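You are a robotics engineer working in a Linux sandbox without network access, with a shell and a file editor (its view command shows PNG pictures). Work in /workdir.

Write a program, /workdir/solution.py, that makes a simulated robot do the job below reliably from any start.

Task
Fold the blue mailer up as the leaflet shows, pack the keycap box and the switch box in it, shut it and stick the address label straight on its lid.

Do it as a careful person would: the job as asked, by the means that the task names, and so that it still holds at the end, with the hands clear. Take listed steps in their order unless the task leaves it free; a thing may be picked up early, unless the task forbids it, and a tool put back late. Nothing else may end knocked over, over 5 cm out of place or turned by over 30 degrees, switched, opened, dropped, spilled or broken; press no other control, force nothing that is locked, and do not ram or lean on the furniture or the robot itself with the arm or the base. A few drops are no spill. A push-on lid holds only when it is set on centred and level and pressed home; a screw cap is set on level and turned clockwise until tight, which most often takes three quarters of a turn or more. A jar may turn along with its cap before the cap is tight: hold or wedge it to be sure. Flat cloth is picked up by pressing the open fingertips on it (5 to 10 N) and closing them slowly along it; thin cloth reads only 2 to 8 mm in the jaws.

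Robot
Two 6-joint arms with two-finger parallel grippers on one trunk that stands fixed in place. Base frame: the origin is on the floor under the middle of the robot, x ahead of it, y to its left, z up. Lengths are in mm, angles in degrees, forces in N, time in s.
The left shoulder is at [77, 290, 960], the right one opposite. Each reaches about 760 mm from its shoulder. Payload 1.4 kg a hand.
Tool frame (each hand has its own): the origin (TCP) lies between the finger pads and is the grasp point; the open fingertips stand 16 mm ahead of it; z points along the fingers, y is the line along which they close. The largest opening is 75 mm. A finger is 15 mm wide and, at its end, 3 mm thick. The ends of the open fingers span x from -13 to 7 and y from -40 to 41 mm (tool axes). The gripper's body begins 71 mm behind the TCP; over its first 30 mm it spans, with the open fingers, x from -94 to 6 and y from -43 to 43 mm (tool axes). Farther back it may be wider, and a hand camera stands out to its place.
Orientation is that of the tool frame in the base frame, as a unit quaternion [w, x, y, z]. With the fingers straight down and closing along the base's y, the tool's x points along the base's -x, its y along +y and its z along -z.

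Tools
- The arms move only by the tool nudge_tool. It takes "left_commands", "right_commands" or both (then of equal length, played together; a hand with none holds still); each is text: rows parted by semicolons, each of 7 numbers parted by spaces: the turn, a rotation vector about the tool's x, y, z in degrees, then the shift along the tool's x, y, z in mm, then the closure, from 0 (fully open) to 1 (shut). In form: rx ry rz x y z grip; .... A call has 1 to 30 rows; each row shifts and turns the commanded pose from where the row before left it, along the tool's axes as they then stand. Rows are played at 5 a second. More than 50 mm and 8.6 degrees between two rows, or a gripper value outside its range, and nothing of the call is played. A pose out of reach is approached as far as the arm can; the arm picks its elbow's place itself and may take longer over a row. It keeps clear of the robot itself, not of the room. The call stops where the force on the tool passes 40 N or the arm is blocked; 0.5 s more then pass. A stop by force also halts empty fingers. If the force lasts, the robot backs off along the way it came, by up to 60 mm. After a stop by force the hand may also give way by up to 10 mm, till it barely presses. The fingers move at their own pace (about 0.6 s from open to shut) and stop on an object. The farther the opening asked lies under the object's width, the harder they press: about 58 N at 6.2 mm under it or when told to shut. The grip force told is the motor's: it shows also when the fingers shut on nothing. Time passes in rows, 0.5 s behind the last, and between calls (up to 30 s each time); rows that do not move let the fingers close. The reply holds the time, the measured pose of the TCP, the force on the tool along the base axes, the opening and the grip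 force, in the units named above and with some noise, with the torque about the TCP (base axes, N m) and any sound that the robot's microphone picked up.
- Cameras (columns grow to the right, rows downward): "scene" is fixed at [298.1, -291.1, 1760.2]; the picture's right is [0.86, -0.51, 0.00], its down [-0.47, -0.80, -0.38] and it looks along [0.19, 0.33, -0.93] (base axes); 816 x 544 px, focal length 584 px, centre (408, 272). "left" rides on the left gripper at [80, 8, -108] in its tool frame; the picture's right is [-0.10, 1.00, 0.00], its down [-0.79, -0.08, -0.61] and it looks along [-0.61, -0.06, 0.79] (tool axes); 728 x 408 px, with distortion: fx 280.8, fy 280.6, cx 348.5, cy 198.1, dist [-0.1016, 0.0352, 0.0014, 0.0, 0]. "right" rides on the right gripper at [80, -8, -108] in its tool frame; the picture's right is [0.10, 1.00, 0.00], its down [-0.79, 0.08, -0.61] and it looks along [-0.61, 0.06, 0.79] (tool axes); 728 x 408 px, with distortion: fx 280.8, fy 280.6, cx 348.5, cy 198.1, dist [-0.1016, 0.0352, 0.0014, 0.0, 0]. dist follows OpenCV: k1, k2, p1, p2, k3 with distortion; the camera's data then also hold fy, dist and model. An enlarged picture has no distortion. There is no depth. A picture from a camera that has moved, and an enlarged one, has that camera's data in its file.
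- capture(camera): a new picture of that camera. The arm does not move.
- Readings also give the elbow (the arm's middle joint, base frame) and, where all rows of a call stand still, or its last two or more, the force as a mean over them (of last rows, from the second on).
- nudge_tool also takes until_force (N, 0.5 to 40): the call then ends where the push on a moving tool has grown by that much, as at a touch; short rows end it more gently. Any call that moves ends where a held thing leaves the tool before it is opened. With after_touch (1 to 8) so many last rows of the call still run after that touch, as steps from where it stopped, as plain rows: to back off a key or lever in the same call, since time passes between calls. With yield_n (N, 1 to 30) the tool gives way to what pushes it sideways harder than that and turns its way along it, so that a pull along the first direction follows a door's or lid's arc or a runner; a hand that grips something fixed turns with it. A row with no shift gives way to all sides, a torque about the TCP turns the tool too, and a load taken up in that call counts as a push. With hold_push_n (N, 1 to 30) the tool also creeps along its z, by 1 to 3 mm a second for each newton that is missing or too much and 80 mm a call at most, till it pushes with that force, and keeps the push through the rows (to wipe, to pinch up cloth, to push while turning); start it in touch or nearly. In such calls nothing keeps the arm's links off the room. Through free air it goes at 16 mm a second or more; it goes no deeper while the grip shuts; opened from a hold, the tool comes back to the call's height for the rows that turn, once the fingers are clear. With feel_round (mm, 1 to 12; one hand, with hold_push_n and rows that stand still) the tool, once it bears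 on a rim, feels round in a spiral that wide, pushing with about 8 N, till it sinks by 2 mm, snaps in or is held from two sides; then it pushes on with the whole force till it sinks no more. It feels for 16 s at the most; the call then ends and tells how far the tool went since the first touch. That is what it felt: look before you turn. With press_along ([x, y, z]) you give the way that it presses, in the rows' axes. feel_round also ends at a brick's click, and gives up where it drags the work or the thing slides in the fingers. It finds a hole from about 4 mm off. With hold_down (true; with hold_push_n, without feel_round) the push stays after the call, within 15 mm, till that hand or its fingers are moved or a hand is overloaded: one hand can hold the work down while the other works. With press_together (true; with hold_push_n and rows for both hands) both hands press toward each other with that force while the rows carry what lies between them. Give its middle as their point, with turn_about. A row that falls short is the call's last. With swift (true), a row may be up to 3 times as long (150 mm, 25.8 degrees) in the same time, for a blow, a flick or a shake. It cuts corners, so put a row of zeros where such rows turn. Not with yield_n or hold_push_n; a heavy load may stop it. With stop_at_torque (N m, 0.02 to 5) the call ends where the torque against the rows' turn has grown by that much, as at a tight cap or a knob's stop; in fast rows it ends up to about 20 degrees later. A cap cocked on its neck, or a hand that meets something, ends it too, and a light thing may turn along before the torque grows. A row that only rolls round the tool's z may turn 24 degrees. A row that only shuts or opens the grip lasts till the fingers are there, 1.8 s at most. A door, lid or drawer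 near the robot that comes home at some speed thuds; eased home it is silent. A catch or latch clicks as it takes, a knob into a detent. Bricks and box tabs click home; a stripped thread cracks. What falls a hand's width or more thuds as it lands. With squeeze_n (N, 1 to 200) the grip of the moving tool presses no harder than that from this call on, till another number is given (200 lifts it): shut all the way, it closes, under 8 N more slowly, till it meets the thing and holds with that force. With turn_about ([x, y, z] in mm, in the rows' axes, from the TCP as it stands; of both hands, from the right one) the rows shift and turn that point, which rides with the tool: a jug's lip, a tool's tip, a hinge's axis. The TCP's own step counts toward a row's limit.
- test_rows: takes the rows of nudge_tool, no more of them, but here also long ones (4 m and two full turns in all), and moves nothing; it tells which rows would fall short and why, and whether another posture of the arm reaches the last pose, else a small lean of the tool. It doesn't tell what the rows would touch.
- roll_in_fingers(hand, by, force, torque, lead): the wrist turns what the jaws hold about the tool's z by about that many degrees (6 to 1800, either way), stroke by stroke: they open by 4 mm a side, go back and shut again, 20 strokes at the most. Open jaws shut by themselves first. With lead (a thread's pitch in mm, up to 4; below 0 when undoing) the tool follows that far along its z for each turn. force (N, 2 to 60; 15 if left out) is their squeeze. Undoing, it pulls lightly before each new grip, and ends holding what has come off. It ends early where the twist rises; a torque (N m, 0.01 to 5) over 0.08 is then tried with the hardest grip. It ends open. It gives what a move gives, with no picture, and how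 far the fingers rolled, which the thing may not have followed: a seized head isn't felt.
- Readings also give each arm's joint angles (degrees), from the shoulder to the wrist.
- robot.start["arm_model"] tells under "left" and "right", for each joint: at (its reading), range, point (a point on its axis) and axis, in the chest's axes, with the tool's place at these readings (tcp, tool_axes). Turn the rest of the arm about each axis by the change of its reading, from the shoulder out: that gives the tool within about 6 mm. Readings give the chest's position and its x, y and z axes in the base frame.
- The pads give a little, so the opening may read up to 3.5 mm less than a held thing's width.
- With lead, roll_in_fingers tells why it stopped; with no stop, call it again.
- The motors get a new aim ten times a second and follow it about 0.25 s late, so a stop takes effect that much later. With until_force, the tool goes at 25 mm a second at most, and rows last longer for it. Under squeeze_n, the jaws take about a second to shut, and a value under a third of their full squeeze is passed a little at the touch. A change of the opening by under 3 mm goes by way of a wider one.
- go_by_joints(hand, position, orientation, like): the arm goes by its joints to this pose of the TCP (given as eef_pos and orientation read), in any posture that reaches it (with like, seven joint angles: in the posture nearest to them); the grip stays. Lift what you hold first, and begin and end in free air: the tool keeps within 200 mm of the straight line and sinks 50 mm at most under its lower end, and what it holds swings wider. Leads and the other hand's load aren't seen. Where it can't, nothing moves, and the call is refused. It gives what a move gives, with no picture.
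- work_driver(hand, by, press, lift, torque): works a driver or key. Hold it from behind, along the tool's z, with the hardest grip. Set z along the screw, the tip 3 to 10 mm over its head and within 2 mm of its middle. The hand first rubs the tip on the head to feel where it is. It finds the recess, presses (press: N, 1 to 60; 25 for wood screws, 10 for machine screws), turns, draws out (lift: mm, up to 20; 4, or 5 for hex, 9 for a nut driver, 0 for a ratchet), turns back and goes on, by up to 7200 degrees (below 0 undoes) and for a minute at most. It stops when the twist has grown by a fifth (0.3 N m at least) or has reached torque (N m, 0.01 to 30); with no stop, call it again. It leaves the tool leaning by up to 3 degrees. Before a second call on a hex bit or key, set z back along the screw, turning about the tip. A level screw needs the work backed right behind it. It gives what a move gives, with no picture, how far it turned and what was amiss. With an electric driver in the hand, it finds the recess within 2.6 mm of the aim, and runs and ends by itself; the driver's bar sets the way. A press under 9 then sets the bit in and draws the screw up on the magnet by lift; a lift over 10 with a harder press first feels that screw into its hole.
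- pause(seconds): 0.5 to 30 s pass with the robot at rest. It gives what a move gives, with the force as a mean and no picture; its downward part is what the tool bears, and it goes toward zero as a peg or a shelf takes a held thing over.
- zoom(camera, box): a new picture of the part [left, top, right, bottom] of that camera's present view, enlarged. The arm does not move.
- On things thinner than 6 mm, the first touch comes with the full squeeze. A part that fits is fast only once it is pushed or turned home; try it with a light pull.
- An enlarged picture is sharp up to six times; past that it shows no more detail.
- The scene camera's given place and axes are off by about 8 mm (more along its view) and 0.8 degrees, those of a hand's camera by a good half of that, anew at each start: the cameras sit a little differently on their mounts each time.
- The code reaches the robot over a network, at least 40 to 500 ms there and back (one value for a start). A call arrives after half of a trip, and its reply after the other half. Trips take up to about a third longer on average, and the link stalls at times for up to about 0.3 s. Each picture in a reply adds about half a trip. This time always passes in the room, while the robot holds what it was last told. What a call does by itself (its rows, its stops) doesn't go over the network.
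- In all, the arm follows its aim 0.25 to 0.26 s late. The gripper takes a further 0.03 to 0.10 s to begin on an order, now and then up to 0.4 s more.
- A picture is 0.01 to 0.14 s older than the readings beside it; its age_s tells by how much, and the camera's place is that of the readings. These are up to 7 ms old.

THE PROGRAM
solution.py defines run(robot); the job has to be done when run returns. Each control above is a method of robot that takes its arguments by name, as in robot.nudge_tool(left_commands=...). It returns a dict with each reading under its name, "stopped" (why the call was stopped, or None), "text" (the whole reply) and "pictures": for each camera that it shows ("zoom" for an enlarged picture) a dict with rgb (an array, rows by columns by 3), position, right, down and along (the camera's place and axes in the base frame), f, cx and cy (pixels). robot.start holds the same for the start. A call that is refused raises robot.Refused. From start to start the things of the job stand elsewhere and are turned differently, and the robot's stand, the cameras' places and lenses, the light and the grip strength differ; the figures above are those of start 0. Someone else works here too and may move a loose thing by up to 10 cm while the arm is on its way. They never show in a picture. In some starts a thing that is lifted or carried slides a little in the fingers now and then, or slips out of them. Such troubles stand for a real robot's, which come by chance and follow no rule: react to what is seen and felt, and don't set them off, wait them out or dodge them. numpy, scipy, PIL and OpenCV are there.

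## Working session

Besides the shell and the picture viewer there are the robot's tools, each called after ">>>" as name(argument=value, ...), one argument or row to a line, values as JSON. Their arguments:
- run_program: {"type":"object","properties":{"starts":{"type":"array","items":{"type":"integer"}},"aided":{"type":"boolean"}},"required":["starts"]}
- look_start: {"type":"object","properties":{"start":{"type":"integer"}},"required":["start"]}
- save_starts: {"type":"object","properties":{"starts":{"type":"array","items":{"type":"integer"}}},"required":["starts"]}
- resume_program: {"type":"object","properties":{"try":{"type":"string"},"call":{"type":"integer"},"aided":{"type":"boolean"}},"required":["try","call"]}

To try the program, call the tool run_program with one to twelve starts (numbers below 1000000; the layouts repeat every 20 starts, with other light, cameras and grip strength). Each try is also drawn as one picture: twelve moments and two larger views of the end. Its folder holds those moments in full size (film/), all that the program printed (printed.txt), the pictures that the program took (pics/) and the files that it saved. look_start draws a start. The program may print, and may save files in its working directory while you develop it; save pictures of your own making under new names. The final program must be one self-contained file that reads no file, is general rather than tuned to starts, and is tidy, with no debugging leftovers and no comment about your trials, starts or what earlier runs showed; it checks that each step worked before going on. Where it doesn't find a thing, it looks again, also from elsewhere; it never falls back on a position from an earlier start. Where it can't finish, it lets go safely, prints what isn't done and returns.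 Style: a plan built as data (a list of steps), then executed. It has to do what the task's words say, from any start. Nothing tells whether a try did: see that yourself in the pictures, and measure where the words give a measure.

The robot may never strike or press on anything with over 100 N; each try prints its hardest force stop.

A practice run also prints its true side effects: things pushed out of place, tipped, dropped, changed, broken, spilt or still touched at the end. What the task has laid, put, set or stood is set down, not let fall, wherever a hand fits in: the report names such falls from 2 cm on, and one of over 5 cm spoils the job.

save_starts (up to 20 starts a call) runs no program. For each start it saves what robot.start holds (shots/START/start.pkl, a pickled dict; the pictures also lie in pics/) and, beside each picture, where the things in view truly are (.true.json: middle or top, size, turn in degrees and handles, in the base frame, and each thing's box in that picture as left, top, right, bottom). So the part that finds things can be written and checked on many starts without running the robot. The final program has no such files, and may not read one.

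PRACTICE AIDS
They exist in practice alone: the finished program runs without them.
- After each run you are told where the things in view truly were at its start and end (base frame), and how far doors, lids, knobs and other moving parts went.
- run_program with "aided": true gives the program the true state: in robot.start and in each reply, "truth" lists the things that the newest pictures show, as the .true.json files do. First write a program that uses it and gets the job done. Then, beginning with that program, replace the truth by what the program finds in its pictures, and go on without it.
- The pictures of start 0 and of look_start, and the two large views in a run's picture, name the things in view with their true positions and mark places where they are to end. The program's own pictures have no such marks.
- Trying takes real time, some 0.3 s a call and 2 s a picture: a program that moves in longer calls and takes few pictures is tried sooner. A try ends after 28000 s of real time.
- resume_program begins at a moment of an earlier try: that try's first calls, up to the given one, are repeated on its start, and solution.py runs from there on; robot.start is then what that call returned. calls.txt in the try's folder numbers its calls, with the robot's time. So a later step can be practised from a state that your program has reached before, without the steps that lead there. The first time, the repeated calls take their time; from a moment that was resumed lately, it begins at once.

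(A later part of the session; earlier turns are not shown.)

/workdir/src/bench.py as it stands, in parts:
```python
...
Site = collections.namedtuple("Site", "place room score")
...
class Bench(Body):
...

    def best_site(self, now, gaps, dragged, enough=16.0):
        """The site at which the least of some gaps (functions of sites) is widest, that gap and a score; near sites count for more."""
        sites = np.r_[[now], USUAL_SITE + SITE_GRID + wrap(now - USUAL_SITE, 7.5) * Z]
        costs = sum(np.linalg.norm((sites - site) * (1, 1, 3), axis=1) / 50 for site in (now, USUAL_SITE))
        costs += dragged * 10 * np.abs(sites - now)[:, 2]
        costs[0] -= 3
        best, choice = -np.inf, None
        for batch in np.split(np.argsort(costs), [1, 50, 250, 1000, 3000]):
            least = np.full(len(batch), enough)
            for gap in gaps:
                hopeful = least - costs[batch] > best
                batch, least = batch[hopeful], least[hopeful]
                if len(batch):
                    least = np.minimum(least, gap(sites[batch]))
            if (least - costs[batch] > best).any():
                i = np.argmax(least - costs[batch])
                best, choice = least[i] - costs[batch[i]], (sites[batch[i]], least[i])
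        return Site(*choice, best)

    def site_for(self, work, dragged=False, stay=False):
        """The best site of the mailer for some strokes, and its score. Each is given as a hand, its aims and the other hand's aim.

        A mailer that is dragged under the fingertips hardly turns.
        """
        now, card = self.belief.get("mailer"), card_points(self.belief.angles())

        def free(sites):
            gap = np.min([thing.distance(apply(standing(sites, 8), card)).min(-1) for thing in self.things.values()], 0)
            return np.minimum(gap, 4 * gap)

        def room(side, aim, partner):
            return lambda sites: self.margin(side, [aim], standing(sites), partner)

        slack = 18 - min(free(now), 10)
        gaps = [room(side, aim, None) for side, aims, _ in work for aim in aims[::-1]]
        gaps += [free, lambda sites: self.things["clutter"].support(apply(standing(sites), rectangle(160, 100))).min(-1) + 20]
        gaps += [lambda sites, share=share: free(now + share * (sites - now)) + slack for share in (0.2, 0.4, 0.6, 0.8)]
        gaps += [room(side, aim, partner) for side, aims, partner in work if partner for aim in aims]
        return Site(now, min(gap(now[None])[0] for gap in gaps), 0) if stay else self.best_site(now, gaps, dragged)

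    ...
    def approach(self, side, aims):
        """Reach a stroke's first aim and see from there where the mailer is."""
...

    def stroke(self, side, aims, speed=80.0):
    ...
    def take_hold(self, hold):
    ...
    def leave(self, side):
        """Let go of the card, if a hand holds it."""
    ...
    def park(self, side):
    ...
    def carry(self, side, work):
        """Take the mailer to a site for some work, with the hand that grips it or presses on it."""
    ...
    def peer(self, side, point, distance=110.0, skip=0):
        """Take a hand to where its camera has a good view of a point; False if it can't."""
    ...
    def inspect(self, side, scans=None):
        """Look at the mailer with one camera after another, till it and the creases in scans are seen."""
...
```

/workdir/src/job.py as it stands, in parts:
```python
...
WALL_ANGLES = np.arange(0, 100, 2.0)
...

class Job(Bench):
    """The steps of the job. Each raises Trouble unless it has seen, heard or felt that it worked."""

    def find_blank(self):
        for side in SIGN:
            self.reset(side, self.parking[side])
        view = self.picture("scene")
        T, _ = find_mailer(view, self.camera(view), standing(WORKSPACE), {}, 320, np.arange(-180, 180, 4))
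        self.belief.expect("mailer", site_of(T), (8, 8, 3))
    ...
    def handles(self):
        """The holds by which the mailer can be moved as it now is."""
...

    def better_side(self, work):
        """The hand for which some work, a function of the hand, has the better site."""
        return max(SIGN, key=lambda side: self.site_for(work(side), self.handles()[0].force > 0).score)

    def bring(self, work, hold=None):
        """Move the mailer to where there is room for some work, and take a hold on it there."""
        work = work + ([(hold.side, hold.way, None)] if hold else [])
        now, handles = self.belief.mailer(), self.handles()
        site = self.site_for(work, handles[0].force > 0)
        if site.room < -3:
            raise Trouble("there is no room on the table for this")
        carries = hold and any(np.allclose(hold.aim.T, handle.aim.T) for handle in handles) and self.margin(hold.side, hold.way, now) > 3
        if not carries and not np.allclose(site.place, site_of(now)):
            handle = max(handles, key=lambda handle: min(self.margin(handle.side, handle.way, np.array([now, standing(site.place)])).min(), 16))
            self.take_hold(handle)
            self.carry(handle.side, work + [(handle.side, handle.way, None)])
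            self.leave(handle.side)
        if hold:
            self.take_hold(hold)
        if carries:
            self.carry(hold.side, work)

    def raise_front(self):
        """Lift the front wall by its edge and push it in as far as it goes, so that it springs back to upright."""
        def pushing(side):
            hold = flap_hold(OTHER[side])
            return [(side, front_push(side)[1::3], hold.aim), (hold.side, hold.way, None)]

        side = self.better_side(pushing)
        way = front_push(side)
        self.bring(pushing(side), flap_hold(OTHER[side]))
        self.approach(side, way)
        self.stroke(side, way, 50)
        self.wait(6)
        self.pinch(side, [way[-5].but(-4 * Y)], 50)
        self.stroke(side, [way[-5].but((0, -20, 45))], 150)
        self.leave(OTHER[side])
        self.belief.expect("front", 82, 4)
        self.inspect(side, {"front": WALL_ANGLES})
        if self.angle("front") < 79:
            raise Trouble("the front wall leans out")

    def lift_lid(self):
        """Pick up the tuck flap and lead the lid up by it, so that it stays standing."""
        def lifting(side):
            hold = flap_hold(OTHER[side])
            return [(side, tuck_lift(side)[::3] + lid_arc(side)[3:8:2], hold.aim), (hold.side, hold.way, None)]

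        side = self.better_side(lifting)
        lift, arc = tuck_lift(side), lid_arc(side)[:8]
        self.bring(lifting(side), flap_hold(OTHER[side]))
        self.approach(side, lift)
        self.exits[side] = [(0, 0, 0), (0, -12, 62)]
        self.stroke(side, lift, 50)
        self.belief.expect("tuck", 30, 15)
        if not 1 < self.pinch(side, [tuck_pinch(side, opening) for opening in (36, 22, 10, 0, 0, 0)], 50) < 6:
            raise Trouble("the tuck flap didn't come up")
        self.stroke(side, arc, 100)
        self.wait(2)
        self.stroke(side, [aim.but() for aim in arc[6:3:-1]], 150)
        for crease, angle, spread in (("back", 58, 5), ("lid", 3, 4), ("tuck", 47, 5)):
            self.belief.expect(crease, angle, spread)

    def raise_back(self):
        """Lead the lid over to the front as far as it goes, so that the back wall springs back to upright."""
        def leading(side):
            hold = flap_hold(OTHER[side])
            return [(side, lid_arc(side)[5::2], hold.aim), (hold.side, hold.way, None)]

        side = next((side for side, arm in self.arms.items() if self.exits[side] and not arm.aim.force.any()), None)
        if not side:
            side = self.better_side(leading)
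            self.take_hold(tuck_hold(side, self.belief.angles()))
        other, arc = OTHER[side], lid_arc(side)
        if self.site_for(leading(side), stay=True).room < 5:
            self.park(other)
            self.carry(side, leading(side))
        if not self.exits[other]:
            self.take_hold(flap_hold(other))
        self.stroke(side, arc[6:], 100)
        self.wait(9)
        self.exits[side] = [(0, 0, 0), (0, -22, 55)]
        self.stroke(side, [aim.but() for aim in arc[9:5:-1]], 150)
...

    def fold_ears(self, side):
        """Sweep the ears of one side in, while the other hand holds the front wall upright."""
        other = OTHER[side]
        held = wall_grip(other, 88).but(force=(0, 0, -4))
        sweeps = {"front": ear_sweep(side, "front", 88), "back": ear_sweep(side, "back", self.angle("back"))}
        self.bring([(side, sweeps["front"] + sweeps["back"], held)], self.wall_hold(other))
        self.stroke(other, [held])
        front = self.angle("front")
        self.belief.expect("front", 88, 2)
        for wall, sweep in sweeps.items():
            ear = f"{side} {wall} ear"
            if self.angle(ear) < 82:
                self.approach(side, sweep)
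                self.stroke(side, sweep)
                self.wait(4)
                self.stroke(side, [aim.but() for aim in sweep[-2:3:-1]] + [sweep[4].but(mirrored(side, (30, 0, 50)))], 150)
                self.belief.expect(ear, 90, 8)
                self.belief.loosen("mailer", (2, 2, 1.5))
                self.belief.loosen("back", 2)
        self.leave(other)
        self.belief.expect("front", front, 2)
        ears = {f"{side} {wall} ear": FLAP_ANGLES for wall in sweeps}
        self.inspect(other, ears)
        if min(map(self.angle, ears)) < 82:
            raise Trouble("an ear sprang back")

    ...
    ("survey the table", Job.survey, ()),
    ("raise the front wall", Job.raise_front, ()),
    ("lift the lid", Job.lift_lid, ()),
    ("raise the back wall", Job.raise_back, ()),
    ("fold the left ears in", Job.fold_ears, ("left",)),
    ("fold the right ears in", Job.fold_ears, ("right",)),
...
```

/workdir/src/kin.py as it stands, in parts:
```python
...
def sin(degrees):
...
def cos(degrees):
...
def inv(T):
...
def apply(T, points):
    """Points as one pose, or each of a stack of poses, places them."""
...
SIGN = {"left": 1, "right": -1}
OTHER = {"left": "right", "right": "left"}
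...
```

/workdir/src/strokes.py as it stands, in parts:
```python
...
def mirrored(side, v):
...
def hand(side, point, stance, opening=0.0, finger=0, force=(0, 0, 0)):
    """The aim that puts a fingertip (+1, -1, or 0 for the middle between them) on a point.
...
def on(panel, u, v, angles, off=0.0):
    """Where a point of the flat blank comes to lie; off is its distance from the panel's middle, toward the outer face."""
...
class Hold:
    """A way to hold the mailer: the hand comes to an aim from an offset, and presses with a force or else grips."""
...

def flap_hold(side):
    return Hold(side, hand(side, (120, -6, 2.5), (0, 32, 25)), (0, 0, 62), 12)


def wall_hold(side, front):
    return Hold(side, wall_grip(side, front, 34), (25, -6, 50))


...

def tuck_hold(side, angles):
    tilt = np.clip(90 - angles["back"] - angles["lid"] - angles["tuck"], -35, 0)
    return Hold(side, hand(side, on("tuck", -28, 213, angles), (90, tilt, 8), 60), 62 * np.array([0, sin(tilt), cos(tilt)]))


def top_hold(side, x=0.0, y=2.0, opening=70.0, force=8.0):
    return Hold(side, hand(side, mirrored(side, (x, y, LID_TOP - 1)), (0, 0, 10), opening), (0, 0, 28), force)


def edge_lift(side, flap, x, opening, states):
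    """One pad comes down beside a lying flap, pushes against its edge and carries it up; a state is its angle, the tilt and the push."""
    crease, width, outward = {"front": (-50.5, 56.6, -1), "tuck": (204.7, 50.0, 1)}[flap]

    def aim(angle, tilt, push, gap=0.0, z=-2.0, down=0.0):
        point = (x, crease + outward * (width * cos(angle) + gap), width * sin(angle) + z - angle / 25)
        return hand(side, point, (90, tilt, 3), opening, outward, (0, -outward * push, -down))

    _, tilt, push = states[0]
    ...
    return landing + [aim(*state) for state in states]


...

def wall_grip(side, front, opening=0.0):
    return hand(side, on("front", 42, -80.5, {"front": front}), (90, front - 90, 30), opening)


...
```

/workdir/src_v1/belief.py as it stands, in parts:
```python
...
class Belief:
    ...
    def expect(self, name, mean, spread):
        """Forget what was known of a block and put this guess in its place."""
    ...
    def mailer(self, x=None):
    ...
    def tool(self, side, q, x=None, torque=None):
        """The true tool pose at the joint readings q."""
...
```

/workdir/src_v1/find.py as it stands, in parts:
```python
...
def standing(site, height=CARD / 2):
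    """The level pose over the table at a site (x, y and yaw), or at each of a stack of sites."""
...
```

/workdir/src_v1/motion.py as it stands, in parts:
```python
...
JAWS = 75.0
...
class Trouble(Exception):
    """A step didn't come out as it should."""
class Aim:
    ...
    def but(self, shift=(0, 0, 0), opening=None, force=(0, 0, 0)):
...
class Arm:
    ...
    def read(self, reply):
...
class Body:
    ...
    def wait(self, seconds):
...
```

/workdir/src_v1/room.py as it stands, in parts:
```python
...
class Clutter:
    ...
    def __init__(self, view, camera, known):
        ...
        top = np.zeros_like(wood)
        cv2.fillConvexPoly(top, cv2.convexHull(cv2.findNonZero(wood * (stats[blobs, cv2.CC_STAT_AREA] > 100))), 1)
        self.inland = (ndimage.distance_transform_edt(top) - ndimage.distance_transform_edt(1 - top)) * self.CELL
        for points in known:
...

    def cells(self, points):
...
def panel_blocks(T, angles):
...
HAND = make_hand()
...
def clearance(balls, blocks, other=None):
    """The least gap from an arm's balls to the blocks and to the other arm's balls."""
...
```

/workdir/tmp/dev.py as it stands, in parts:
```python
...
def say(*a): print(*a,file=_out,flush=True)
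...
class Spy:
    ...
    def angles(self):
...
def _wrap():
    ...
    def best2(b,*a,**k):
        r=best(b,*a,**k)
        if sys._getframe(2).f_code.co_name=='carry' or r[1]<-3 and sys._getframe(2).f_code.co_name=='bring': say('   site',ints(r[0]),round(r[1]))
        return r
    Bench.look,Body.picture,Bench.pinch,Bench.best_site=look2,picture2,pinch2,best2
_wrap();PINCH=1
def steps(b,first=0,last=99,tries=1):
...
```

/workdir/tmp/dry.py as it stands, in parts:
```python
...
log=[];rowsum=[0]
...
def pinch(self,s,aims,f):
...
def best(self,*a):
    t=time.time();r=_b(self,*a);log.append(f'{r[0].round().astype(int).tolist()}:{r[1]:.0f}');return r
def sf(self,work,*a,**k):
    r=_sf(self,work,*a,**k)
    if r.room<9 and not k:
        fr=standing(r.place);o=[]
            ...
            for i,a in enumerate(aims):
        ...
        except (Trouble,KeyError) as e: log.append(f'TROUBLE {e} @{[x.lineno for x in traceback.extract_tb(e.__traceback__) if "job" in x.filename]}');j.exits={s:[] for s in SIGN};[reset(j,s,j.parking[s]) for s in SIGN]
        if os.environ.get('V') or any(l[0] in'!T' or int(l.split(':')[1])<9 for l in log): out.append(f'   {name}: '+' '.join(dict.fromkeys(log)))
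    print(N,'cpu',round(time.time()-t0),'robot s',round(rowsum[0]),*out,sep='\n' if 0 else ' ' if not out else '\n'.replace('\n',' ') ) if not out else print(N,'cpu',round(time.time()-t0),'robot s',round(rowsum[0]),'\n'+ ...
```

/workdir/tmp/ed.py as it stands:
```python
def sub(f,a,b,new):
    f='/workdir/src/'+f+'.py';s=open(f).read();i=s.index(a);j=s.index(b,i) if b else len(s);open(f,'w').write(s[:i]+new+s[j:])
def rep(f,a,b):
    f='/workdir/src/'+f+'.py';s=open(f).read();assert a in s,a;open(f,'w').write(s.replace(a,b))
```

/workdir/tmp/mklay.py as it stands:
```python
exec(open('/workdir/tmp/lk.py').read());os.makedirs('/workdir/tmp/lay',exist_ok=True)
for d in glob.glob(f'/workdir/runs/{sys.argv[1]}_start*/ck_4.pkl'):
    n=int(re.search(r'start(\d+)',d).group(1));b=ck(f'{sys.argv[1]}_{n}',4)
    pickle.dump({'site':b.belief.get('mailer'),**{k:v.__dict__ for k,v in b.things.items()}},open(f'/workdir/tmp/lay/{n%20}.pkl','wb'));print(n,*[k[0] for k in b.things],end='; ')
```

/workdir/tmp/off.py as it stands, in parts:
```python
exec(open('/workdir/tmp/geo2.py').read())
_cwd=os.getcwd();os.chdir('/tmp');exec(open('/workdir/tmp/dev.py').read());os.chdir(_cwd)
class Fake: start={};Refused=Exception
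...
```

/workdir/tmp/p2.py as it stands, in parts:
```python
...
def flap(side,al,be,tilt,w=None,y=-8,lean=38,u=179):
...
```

View /workdir/tmp/a.png

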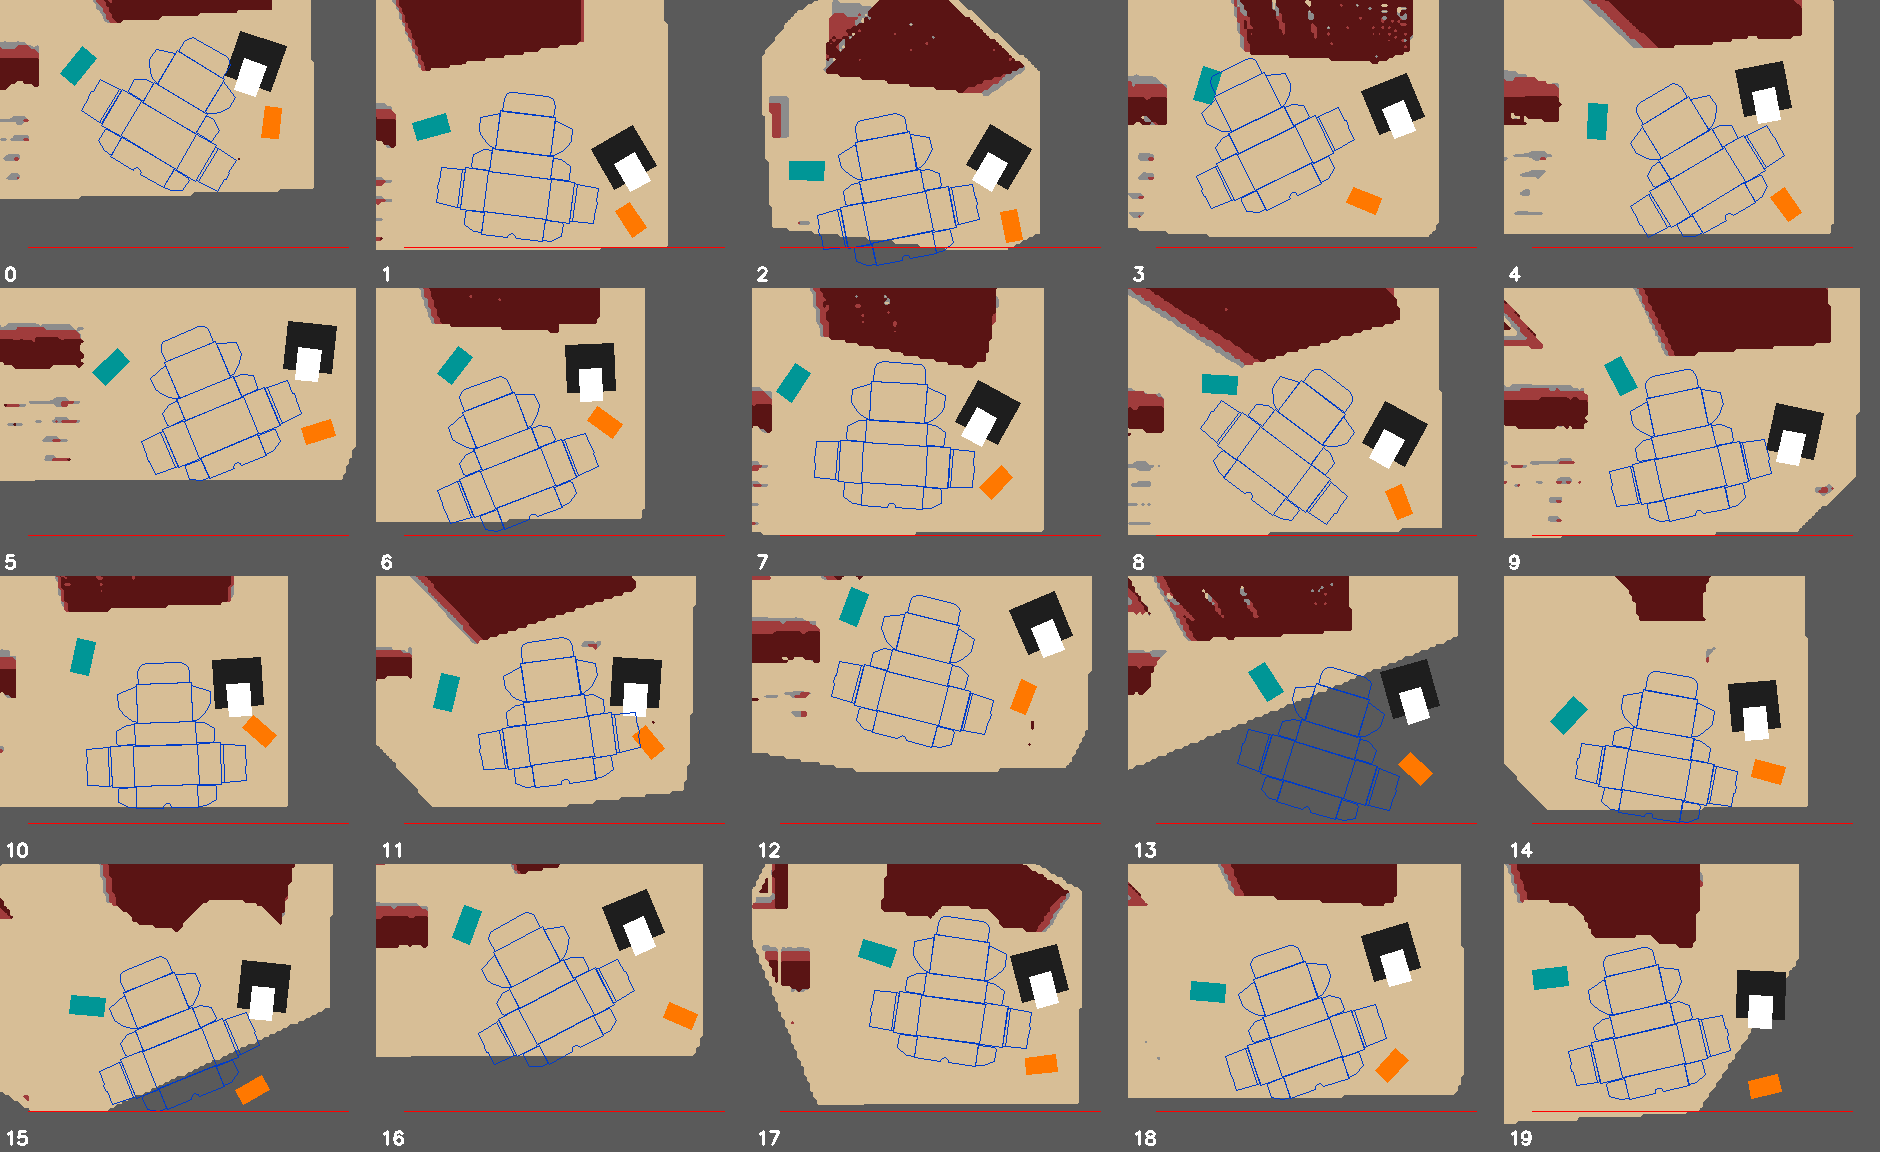

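```bash
cd /workdir && cat > tmp/t.py <<'E'
exec(open('/workdir/tmp/ed.py').read())
rep('room','''        cv2.fillConvexPoly(top, cv2.convexHull(cv2.findNonZero(wood * (stats[blobs, cv2.CC_STAT_AREA] > 100))), 1)
''','''        bare = cv2.findNonZero(wood * (stats[blobs, cv2.CC_STAT_AREA] > 100)).reshape(-1, 2)
        cv2.fillConvexPoly(top, cv2.convexHull(np.int32(np.r_[bare, self.cells(np.concatenate(known))[:0:-1].T + 0.5])), 1)
''')
sub('strokes','def flap_hold','def wall_hold','''FLAP_HOLDS = ((120, (0, 32, 22)), (122, (0, 32, -5)), (134, (90, 0, 42)), (126, (45, 24, 30)), (126, (135, -24, 30)), (122, (180, -32, 10)))


def flap_hold(side, x, stance):
    return Hold(side, hand(side, (x, -6, 2.5), stance, 60 * (stance[1] == 0)), (0, 0, 50), 12)


''')
sub('strokes','def edge_lift','def wall_grip','''def along(side, turn, point, tilt, lean=3.0, opening=0.0, finger=0, force=(0, 0, 0)):
    """A hand whose jaws close from front to back, with its camera outward (turn 1) or inward (-1); tilt and finger count backward."""
    return hand(side, point, (90 * turn, tilt * turn, lean), opening, finger * turn, force)


def edge_lift(side, turn, flap, opening, states):
    """One pad comes down beside a lying flap, pushes against its edge and carries it up; a state is its angle, the tilt and the push."""
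    x, crease, width, outward = {"front": (-22, -50.5, 56.6, -1), "tuck": (-25, 204.7, 50.0, 1)}[flap]

    def aim(angle, tilt, push, gap=0.0, z=-2.0, down=0.0):
        point = (x, crease + outward * (width * cos(angle) + gap), width * sin(angle) + z - angle / 25)
        return along(side, turn, point, tilt, 3, opening, outward, (0, -outward * push, -down))

    _, tilt, push = states[0]
    landing = [aim(0, tilt, 0, 10, 45), aim(0, tilt, 0, 10, 6), aim(0, tilt, 0, 9, down=2)] + [aim(0, tilt, push + 0.5, down=1.5)] * 4
    return landing + [aim(*state) for state in states]


def front_push(side, turn):
    lift = edge_lift(side, turn, "front", 44, [(0, -6, 2.8), (10, -8, 2.8), (20, -9, 2.5), (35, -11, 2), (50, -12, 2), (65, -13, 2)])
    return lift + [along(side, turn, on("front", -22, -94, {"front": angle}, 1.5), -8 - angle / 10, 3, 24, -1,
                         force * np.array([0, sin(angle), cos(angle)])) for angle, force in ((80, 2), (95, 2), (115, 2), (135, 2), (155, 4.5))]


def tuck_pinch(side, turn, opening):
    return along(side, turn, (-25, 205, 10), -4, 3, opening, 1, (0, -2, 0))


def tuck_lift(side, turn):
    """The second fingertip stays low, so that the lid doesn't come up with the flap."""
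    states = [(0, 5, 2.8), (12, -2, 2.8), (25, -9, 2.8), (40, -16, 2.8), (60, -23, 3), (80, -26, 3), (95, -26, 3)]
    return edge_lift(side, turn, "tuck", JAWS, states) + [tuck_pinch(side, turn, 50)]


def lid_arc(side, turn):
    """The jaws hold the tuck flap's foot and lead it round the back wall's crease, pulling the lid straight."""
    way = []
    for angle, tilt, pull in ((0, 18, 0), (10, 18, 0), (25, 18, 0), (45, 18, 0), (60, 18, 0.5), (75, 18, 0.5), (92, 18, 0.5),
                              (105, 18, 1), (120, 28, 1), (130, 33, 1.2), (140, 37, 1.5), (150, 40, 1.5)):
        outward, onward = np.array([[0, cos(angle), sin(angle)], [0, -sin(angle), cos(angle)]])
        point = (-25, 50.5 - 8 * sin(tilt), 8 * cos(tilt)) + 154.2 * outward
        way.append(along(side, turn, point, -tilt, force=(pull * outward + onward) * (angle > 0)))
    return way


''')
sub('strokes','def tuck_hold','def top_hold','''def tuck_hold(side, turn, angles):
    tilt = np.clip(90 - angles["back"] - angles["lid"] - angles["tuck"], -35, 0)
    return Hold(side, along(side, turn, on("tuck", -25, 213, angles), tilt, 3, 60), 62 * np.array([0, sin(tilt), cos(tilt)]))


''')
rep('job','    ("raise the front wall", Job.raise_front, ()),\n','')
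rep('job','    ("fold the left ears','    ("raise the front wall", Job.raise_front, ()),\n    ("fold the left ears')
sub('job','    def better_side','    def bring','''    def choose(self, work, *choices, dragged=None):
        """The arguments, one of each choice, with which some work has the best site; earlier ones count for more."""
        dragged = self.handles()[0].force > 0 if dragged is None else dragged
        best, chosen = -40.0, None
        for arguments in itertools.product(*choices):
            site = self.site_for(work(*arguments), dragged, best + 1)
            if site:
                best, chosen = site.score, arguments
        if chosen is None:
            raise Trouble("there is no room on the table for this")
        return chosen

''')
sub('job','    def raise_front','    def fold_ears','''    def lift_lid(self):
        """Pick up the tuck flap and lead the lid up by it, so that it stays standing."""
        def lifting(hold, turn, side):
            return while_held(side, tuck_lift(side, turn)[::3] + lid_arc(side, turn)[3:8:2], flap_hold(OTHER[side], *hold))

        hold, turn, side = self.choose(lifting, FLAP_HOLDS, (1, -1), SIGN)
        lift, arc = tuck_lift(side, turn), lid_arc(side, turn)[:8]
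        self.bring(lifting(hold, turn, side), flap_hold(OTHER[side], *hold))
        self.approach(side, lift)
        self.exits[side] = [(0, 0, 0), (0, -12, 62)]
        self.stroke(side, lift, 50)
        self.belief.expect("tuck", 30, 15)
        if not 1 < self.pinch(side, [tuck_pinch(side, turn, opening) for opening in (36, 22, 10, 0, 0, 0)], 50) < 6:
            raise Trouble("the tuck flap didn't come up")
        self.stroke(side, arc, 100)
        self.wait(2)
        self.stroke(side, [aim.but() for aim in arc[6:3:-1]], 150)
        for crease, angle, spread in (("back", 58, 5), ("lid", 3, 4), ("tuck", 47, 5)):
            self.belief.expect(crease, angle, spread)

    def raise_back(self):
        """Lead the lid over to the front as far as it goes, so that the back wall springs back to upright."""
        def leading(hold, turn, side):
            return while_held(side, lid_arc(side, turn)[5::2], flap_hold(OTHER[side], *hold))

        side = next((side for side, arm in self.arms.items() if self.exits[side] and not arm.aim.force.any()), None)
        if side:
            turn = np.sign(mirrored(side, (inv(self.belief.mailer()) @ self.tool(side))[:3, 0])[0])
        else:
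            _, turn, side = self.choose(leading, FLAP_HOLDS, (1, -1), SIGN, dragged=False)
            self.take_hold(tuck_hold(side, turn, self.belief.angles()))
        other, arc = OTHER[side], lid_arc(side, turn)
        hold = self.choose(leading, FLAP_HOLDS, [turn], [side], dragged=False)[0]
        self.park(other)
        self.carry(side, leading(hold, turn, side))
        self.take_hold(flap_hold(other, *hold))
        self.stroke(side, arc[6:], 100)
        self.wait(9)
        self.exits[side] = [(0, 0, 0), (0, -22, 55)]
        self.stroke(side, [aim.but() for aim in arc[9:5:-1]], 150)
        self.leave(side)
        for crease, angle, spread in (("back", 80, 5), ("lid", 1, 3), ("tuck", 22, 8)):
            self.belief.expect(crease, angle, spread)
        self.leave(other)
        self.peer(side, apply(self.belief.mailer(), (0, 0, 70)))
        self.inspect(side, {"back": WALL_ANGLES})
        if self.angle("back") < 74:
            raise Trouble("the back wall leans out")

    def raise_front(self):
        """Lift the front wall by its edge and push it in as far as it goes, so that it springs back to upright."""
        def pushing(hold, turn, side):
            return while_held(side, front_push(side, turn)[2::3], flap_hold(OTHER[side], *hold))

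        hold, turn, side = self.choose(pushing, FLAP_HOLDS, (1, -1), SIGN)
        way = front_push(side, turn)
        self.bring(pushing(hold, turn, side), flap_hold(OTHER[side], *hold))
        self.approach(side, way)
        self.stroke(side, way, 50)
        self.wait(6)
        self.pinch(side, [way[-5].but(-4 * Y)], 50)
        self.stroke(side, [way[-5].but((0, -20, 45))], 150)
        self.leave(OTHER[side])
        self.belief.expect("front", 82, 4)
        self.inspect(side, {"front": WALL_ANGLES})
        if self.angle("front") < 79:
            raise Trouble("the front wall leans out")

''')
rep('job','class Job(Bench)','''def while_held(side, aims, hold):
    """The work of making a stroke while the other hand has a hold."""
    return [(side, aims, hold.aim), (hold.side, hold.way, None)]


class Job(Bench)''')
rep('job','''        work = work + ([(hold.side, hold.way, None)] if hold else [])
''','''        work = work + ([(hold.side, hold.way, None)] if hold else [])
''')
rep('job','        if site.room < -3:','        if not site or site.room < -3:');rep('bench','            if site.room < -3:','            if not site or site.room < -3:')
rep('bench','def site_for(self, work, dragged=False, stay=False)','def site_for(self, work, dragged=False, best=-40.0, stay=False)')
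rep('bench','self.best_site(now, gaps, dragged)','self.best_site(now, gaps, dragged, best)')
rep('bench','def best_site(self, now, gaps, dragged, enough','def best_site(self, now, gaps, dragged, best, enough')
rep('bench','best, choice = -np.inf, None','choice = None');rep('bench','return Site(*choice, best)','return choice and Site(*choice, best)')
s=open('/workdir/tmp/dry.py').read()
s=s.replace("r=_b(self,*a);log.append(f'{r[0].round().astype(int).tolist()}:{r[1]:.0f}');return r","r=_b(self,*a);return r")
s=s.replace("    if r.room<9 and not k:","    if sys._getframe(1).f_code.co_name=='choose' or not r or k: return r\n    log.append(f'{r[0].round().astype(int).tolist()}:{r[1]:.0f}'.replace(' ',''))\n    if r.room<9:")
s=s.replace("_p,_b=","""def ch(self,work,*c,**k): r=_ch(self,work,*c,**k);log.append('<'+''.join(x[0] if isinstance(x,str) else str(list(o).index(x)) for x,o in zip(r,c))+'>:99');return r
_ch=Job.choose;Job.choose=ch
_p,_b=""").replace("' '.join(dict.fromkeys(log)))","' '.join(dict.fromkeys(log)).replace(':99',''))").replace("f'   {name}: '","f'  {name.replace(\"the \",\"\")}: '")
open('/workdir/tmp/dry.py','w').write(s)
s=open('/workdir/tmp/dev.py').read()
s=s.replace("if sys._getframe(2).f_code.co_name=='carry' or r[1]<-3 and","if r and sys._getframe(2).f_code.co_name=='carry' or r and r[1]<-3 and")
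s=s.replace("_wrap();PINCH","""    ch=Job.choose
    def ch2(b,*a,**k): r=ch(b,*a,**k);say('   chose',str(r).replace(' ','').replace('np.float64',''));return r
    Job.choose=ch2
_wrap();PINCH""")
open('/workdir/tmp/dev.py','w').write(s)
E
python3 tmp/t.py; rm tmp/lay/1?.pkl; python3 tmp/mklay.py 077 >/dev/null; python3 tmp/plan.py; cat > tmp/t2.py <<'E'
exec(open('/workdir/tmp/lib.py').read())
def hb(a): return np.c_[apply(a.T,HAND[:,:3]+HAND[:,4:]*Y*a.opening/2),HAND[:,3]]
for h in FLAP_HOLDS:
    b=hb(flap_hold('right',*h).aim);print(h,min(clearance(b[b[:,2]>25],panel_blocks(np.eye(4),{'back':a,'front':a})) for a in range(10,145,10)).round(),(b[40:,2]-b[40:,3]).min().round())
E
python3 tmp/t2.py; time TO=6 ./dry $(seq 0 19)| grep -v ': $' | sed 's/ robot.*//'
```

```text
(120, (0, 32, 22)) 5.0 29.0
(122, (0, 32, -5)) 7.0 31.0
(134, (90, 0, 42)) -8.0 21.0
(126, (45, 24, 30)) -10.0 30.0
(126, (135, -24, 30)) -4.0 30.0
(122, (180, -32, 10)) 9.0 31.0
0 cpu 12
  lift lid: <20l> [350,250,-121]:-16:edge,1.1trunk,2.1trunk TROUBLE there is no room on the table for this @[121, 102]
  raise back wall: <00l> TROUBLE the left hand can't get there @[144]
1 cpu 16
  lift lid: <20l> [290,175,-97]:8:0.0j4,1.1trunk,2.1trunk,1.1swit [290,166,-97]:6:0.0j4,1.1swit,2.1swit,1.1trunk
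  raise front wall: <10l> [395,160,-75]:16 TROUBLE the right hand can't get there @[170, 106]
2 cpu 63
  lift lid: <10l> [237,105,-79]:-20:0.0clut,1.1labe,2.1labe,1.1feed TROUBLE there is no room on the table for this @[121, 102]
  raise back wall: <00l> [275,190,-41]:-21:0.3trunk TROUBLE there is no room on the table for this @[148]
  raise front wall: <00l> [305,130,-79]:-15:0.0trunk,1.1trunk,2.1trunk,1.1labe TROUBLE there is no room on the table for this @[170, 102]
3 cpu 14
4 cpu 13
5 cpu 7
  lift lid: <00l> [335,130,-67]:-26:edge,0.0jfar TROUBLE there is no room on the table for this @[121, 102]
  raise back wall: <10r> TROUBLE the right hand can't get there @[144]
6 cpu 12
7 cpu 15
  lift lid: <20l> [275,220,-94]:7:0.0clut,1.1trunk,2.1trunk,card-clut [276,218,-94]:5:0.0clut,1.1trunk,2.1trunk
8 cpu 50
  lift lid: <00r> [260,70,-127]:-8:0.7arm,0.7j4 TROUBLE there is no room on the table for this @[121, 102]
  raise back wall: <41l> TROUBLE the left hand can't get there @[144]
  raise front wall: <00r> [365,55,-127]:-8:0.3jfar,0.4jfar TROUBLE there is no room on the table for this @[170, 102]
9 cpu 18
10 cpu 17
11 cpu 20
12 cpu 10
  lift lid: <10l> [335,250,-104]:-16:edge,0.0jfar TROUBLE there is no room on the table for this @[121, 102]
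  raise back wall: <00l> TROUBLE the left hand can't get there @[144]
13 cpu 43
  lift lid: <10r> [260,-50,-107]:-7:card-feed TROUBLE there is no room on the table for this @[121, 102]
  raise back wall: <00l> TROUBLE the left hand can't get there @[144]
  raise front wall: <10r> [350,-5,-107]:7:card-feed,card-swit,0.0clut,1.1keyc
14 cpu 25
  lift lid: <21l> [305,175,-100]:5:card-clut,0.0j4,card-keyc,0.7j6 [302,162,-100]:4:0.7j6,0.0j4,card-keyc,0.6j6
  raise back wall: <00l> [380,70,-100]:-18:1.1labe,0.3j6,1.1feed TROUBLE there is no room on the table for this @[148]
15 cpu 28
  calibrate right arm: !r110[46, 112, 4, 354]
  lift lid: <20l> [260,40,-68]:8:1.0labe,2.0labe,0.0clut,card-keyc
  raise back wall: <00l> [380,100,-61]:8:0.3trunk,0.2arm,1.1feed,card-keyc
16 cpu 8
  lift lid: <00l> [320,100,-62]:-4:edge,0.0jfar TROUBLE there is no room on the table for this @[121, 102]
  raise back wall: <00l> TROUBLE the left hand can't get there @[144]
17 cpu 12
  lift lid: <21l> [275,100,-98]:-14:0.7j6,1.1trunk,2.1trunk TROUBLE there is no room on the table for this @[121, 102]
  raise back wall: <00r> TROUBLE the right hand can't get there @[144]
18 cpu 11
  lift lid: <00l> [290,70,-71]:-4:0.0jfar,card-clut,1.1trunk,2.1trunk TROUBLE there is no room on the table for this @[121, 102]
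  raise back wall: <30l> TROUBLE the left hand can't get there @[144]
19 cpu 29
  lift lid: <10l> [260,145,-77]:-7:0.0clut,0.1clut,0.2clut TROUBLE there is no room on the table for this @[121, 102]
  raise back wall: <00l> !l110[11, 215, -41, 410] !l134[13, 216, -41, 410] !l136[21, 216, -41, 417] [305,100,-54]:-21:0.3trunk,2.0clut TROUBLE there is no room on the table for this @[148]
  raise front wall: <10l> [335,115,-77]:8:card-clut,1.1feed,2.1feed
real	2m9.870s
user	3m51.933s
sys	0m4.200s
```

```bash
cd /workdir; ls; wc -l src/*; cat mk sum show dry; cat tmp/r.py; cat tmp/dev.py
```

```text
__pycache__
dry
last
mk
pics
runs
shots
show
solution.py
src
src_v1
start0
sum
tmp
    1 src/ORDER
  122 src/belief.py
  246 src/bench.py
  134 src/find.py
  406 src/job.py
  119 src/kin.py
   87 src/model.py
  200 src/motion.py
  143 src/room.py
  211 src/strokes.py
  187 src/vision.py
 1856 total
#!/bin/bash
cd /workdir; (for f in $(cat src/ORDER); do cat src/$f; done; cat tmp/dev.py "$@") > solution.py; python3 -m py_compile solution.py; date
#!/bin/bash
cd /workdir; n=${B:-$(ls runs | tail -1 | cut -c1-3)}; date
for d in runs/${n}_*; do echo "${d#runs/}: $(grep '^##' $d/log.txt | tail -1)"; grep -E 'TROUBLE|^   !' $d/log.txt | grep -v "heard: click'\]\|left the tool" | cut -c1-${W:-230} | sed 's/^ */      /'; done
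#!/bin/bash
# show logs of the newest batch (or batch $B), from step $1 on, for starts $2...
cd /workdir; n=${B:-$(ls runs | tail -1 | cut -c1-3)}; from=$1; shift; date
for d in $(if [ $# = 0 ]; then ls -d runs/${n}_*; else for s in "$@"; do echo runs/${n}_start$s; done; fi); do echo "=== $d"; sed -n "/^## $from /,/^## ${TO:-99} /p" $d/log.txt | grep -Ev "${SKIP:-XXXX}" | cut -c1-${W:-200}; done
#!/bin/bash
cd /workdir; for s in "$@"; do echo $s; done | OMP_NUM_THREADS=1 OPENBLAS_NUM_THREADS=1 xargs -P 4 -I{} sh -c 'python3 tmp/dry.py {} > tmp/dry_{}.txt 2>&1'; for s in "$@"; do cat tmp/dry_$s.txt; done | cut -c1-${W:-220}

def run(robot):
    b=load(robot,'077_start4',4);steps(b,4,6)

# ---- development helpers
import pickle,time,os,sys,traceback
np.set_printoptions(suppress=True,linewidth=200,precision=1)
cv2.setNumThreads(1)
_out=open('log.txt','w');L,R='left','right'
def say(*a): print(*a,file=_out,flush=True)
SHORT={'front wall':'front','back wall':'back','lid':'lid','tuck flap':'tuck'}
for _s in SIGN:
    for _a,_b in [('front ear','front ear'),('back ear','back ear'),('lid wing','wing'),('outer wall','outer'),('wall top','top'),('inner wall','inner')]: SHORT[f'{_s} {_a}']=f'{_s} {_b}'
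def abbr(n): return ''.join(w[0] for w in n.split()).upper() if ' ' in n else n
class Spy:
    def __init__(self,robot,n=0):
        self.r=robot;self.n=n;self.start=self.reply=robot.start;self.Refused=robot.Refused;self.t=0;self.fresh={}
    def __getattr__(self,k):
        f=getattr(self.r,k)
        def g(**kw):
            self.n+=1
            r=self.reply=f(**kw);self.t=r.get('t',self.t)
            if r.get('pictures'): self.fresh={t['name']:t for t in r.get('truth',[])}
            odd=[l for l in r['text'].splitlines() if k in('nudge_tool','go_by_joints','pause') and not l.startswith(('t:','left_','right_','chest','left joints allow','right joints allow','stops so far'))]
            if odd: say('   !',self.n,odd)
            return r
        return g
    def angles(self):
        A={SHORT[n[12:]]:t['now'] for n,t in self.fresh.items() if n[12:] in SHORT};m=self.fresh.get('blue mailer')
        for n,t in self.fresh.items():
            if n.endswith(' ear') and m and n.split()[3] not in A:
                s,w=n.split()[2:4];v=rot((0,0,-m['yaw']))@t['axis']*SIGN[s]*(1 if w=='back' else -1);A[w]=np.degrees(np.arctan2(v[2],v[1]*(1 if w=='back' else -1)))
        return A
def ints(v): return ','.join(f'{x:.0f}' for x in v)
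def cmp(b,label=''):
    m=b.robot.fresh.get('blue mailer');A=b.robot.angles();B=b.belief;last=b.__dict__.setdefault('shown',{})
    e=f"err {ints(B.get('mailer')-(*m['centre'][:2],m['yaw']))}"+(f" TILT {m['tilt']}" if m['tilt']>1 else '') if m else ''
    show=[k for k,v in B.angles().items() if abs(v-last.get(k,0))>2.5 or abs(A.get(k,v)-v)>3.5]
    say(' ',b.robot.n,label,ints(B.get('mailer')),e,' '.join(f'{abbr(k)}={b.angle(k):.0f}'+(f'/{A[k]:.0f}' if k in A else '') for k in show));last.update({k:b.angle(k) for k in show})
def hpeek(b,side,label='',w=80):
    b.picture(side,apply(b.tool(side),[(x,y,z) for x,z in((25,30),(-15,-15)) for y in(-w,w)]));cmp(b,f'hpeek {label} w={b.arms[side].opening}')
def peek(b,label=''): b.picture('scene',b.card(),40);cmp(b,f'peek {label}')
def where(b,side,label=''):
    a=b.arms[side];M=inv(a.frame)
    say('    ',side,label,'aim',ints(apply(M@a.aim.T,TIP)),'is',ints(apply(M@b.tool(side),TIP)),'lag',inverse(side,a.told)[0]-a.q,'w',a.opening,'F',ints(b.robot.reply.get(side+'_wrist_force',[])))
CLS={k:globals()[k] for k in('Block','Clutter','Job','Arm','Aim','Belief','View')}
def dump(o):
    if type(o).__name__ in CLS: return ('@',type(o).__name__,{k:dump(v) for k,v in o.__dict__.items() if k not in('robot','rgb','open')})
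    if isinstance(o,dict): return {k:dump(v) for k,v in o.items()}
    if isinstance(o,list): return [dump(v) for v in o]
    return o.astype(np.float32) if isinstance(o,np.ndarray) and o.size>20000 else o
def undump(o):
    if isinstance(o,tuple) and len(o)==3 and isinstance(o[0],str) and o[0]=='@':
        c=CLS[o[1]];x=c.__new__(c);x.__dict__.update({k:undump(v) for k,v in o[2].items()});return x
    if isinstance(o,dict): return {k:undump(v) for k,v in o.items()}
    if isinstance(o,list): return [undump(v) for v in o]
    return o
import gzip
def save(b,name):
    with gzip.open(f'ck_{name}.pkl','wb',1) as f: pickle.dump((b.robot.n,dump(b)),f)
def load(robot,run,name):
    n,d=pickle.load(gzip.open(f'/workdir/runs/{run}/ck_{name}.pkl'));b=undump(d);b.robot=Spy(robot,n);return b
_pics=open('looks.pkl','wb')
def _wrap():
    look,picture,pinch,best=Bench.look,Body.picture,Bench.pinch,Bench.best_site
    def look2(b,name,*a,**k):
        r=look(b,name,*a,**k);f=b.belief.fits;cmp(b,f"{name[0]}{'' if r else ' UNSEEN'} {f.sum()}/{len(f)}");return r
    def picture2(b,*a,**k):
        v=picture(b,*a,**k);pickle.dump(dict(n=b.robot.n,view=dump(v),gain=b.gains[v.name],open=cv2.imencode('.png',v.open)[1],belief=dump(b.belief),truth=b.robot.fresh,tools={s:b.tool(s) for s in SIGN}),_pics);_pics.flush();return v
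    def pinch2(b,side,*a):
        w=pinch(b,side,*a)
        if PINCH: where(b,side,f'pinch {b.robot.n}')
        return w
    def best2(b,*a,**k):
        r=best(b,*a,**k)
        if r and sys._getframe(2).f_code.co_name=='carry' or r and r[1]<-3 and sys._getframe(2).f_code.co_name=='bring': say('   site',ints(r[0]),round(r[1]))
        return r
    Bench.look,Body.picture,Bench.pinch,Bench.best_site=look2,picture2,pinch2,best2
    ch=Job.choose
    def ch2(b,*a,**k): r=ch(b,*a,**k);say('   chose',str(r).replace(' ','').replace('np.float64',''));return r
    Job.choose=ch2
_wrap();PINCH=1
def steps(b,first=0,last=99,tries=1):
    for i,(name,f,args) in list(enumerate(PLAN))[first:last+1]:
        say(f'## {i} {name} call {b.robot.n} t {b.robot.t} cpu {time.process_time():.0f}')
        if i>3: save(b,i)
        for k in range(tries):
            try:
                if k: b.recover()
                f(b,*args);break
            except Exception as e: say('TROUBLE',i,repr(e),[f'{x.name}:{x.line[:40]}' for x in traceback.extract_tb(e.__traceback__)[1:4]])
        else: peek(b,'failed');return
    say(f'## {i+1} DONE call {b.robot.n} t {b.robot.t} cpu {time.process_time():.0f}');save(b,i+1)
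```

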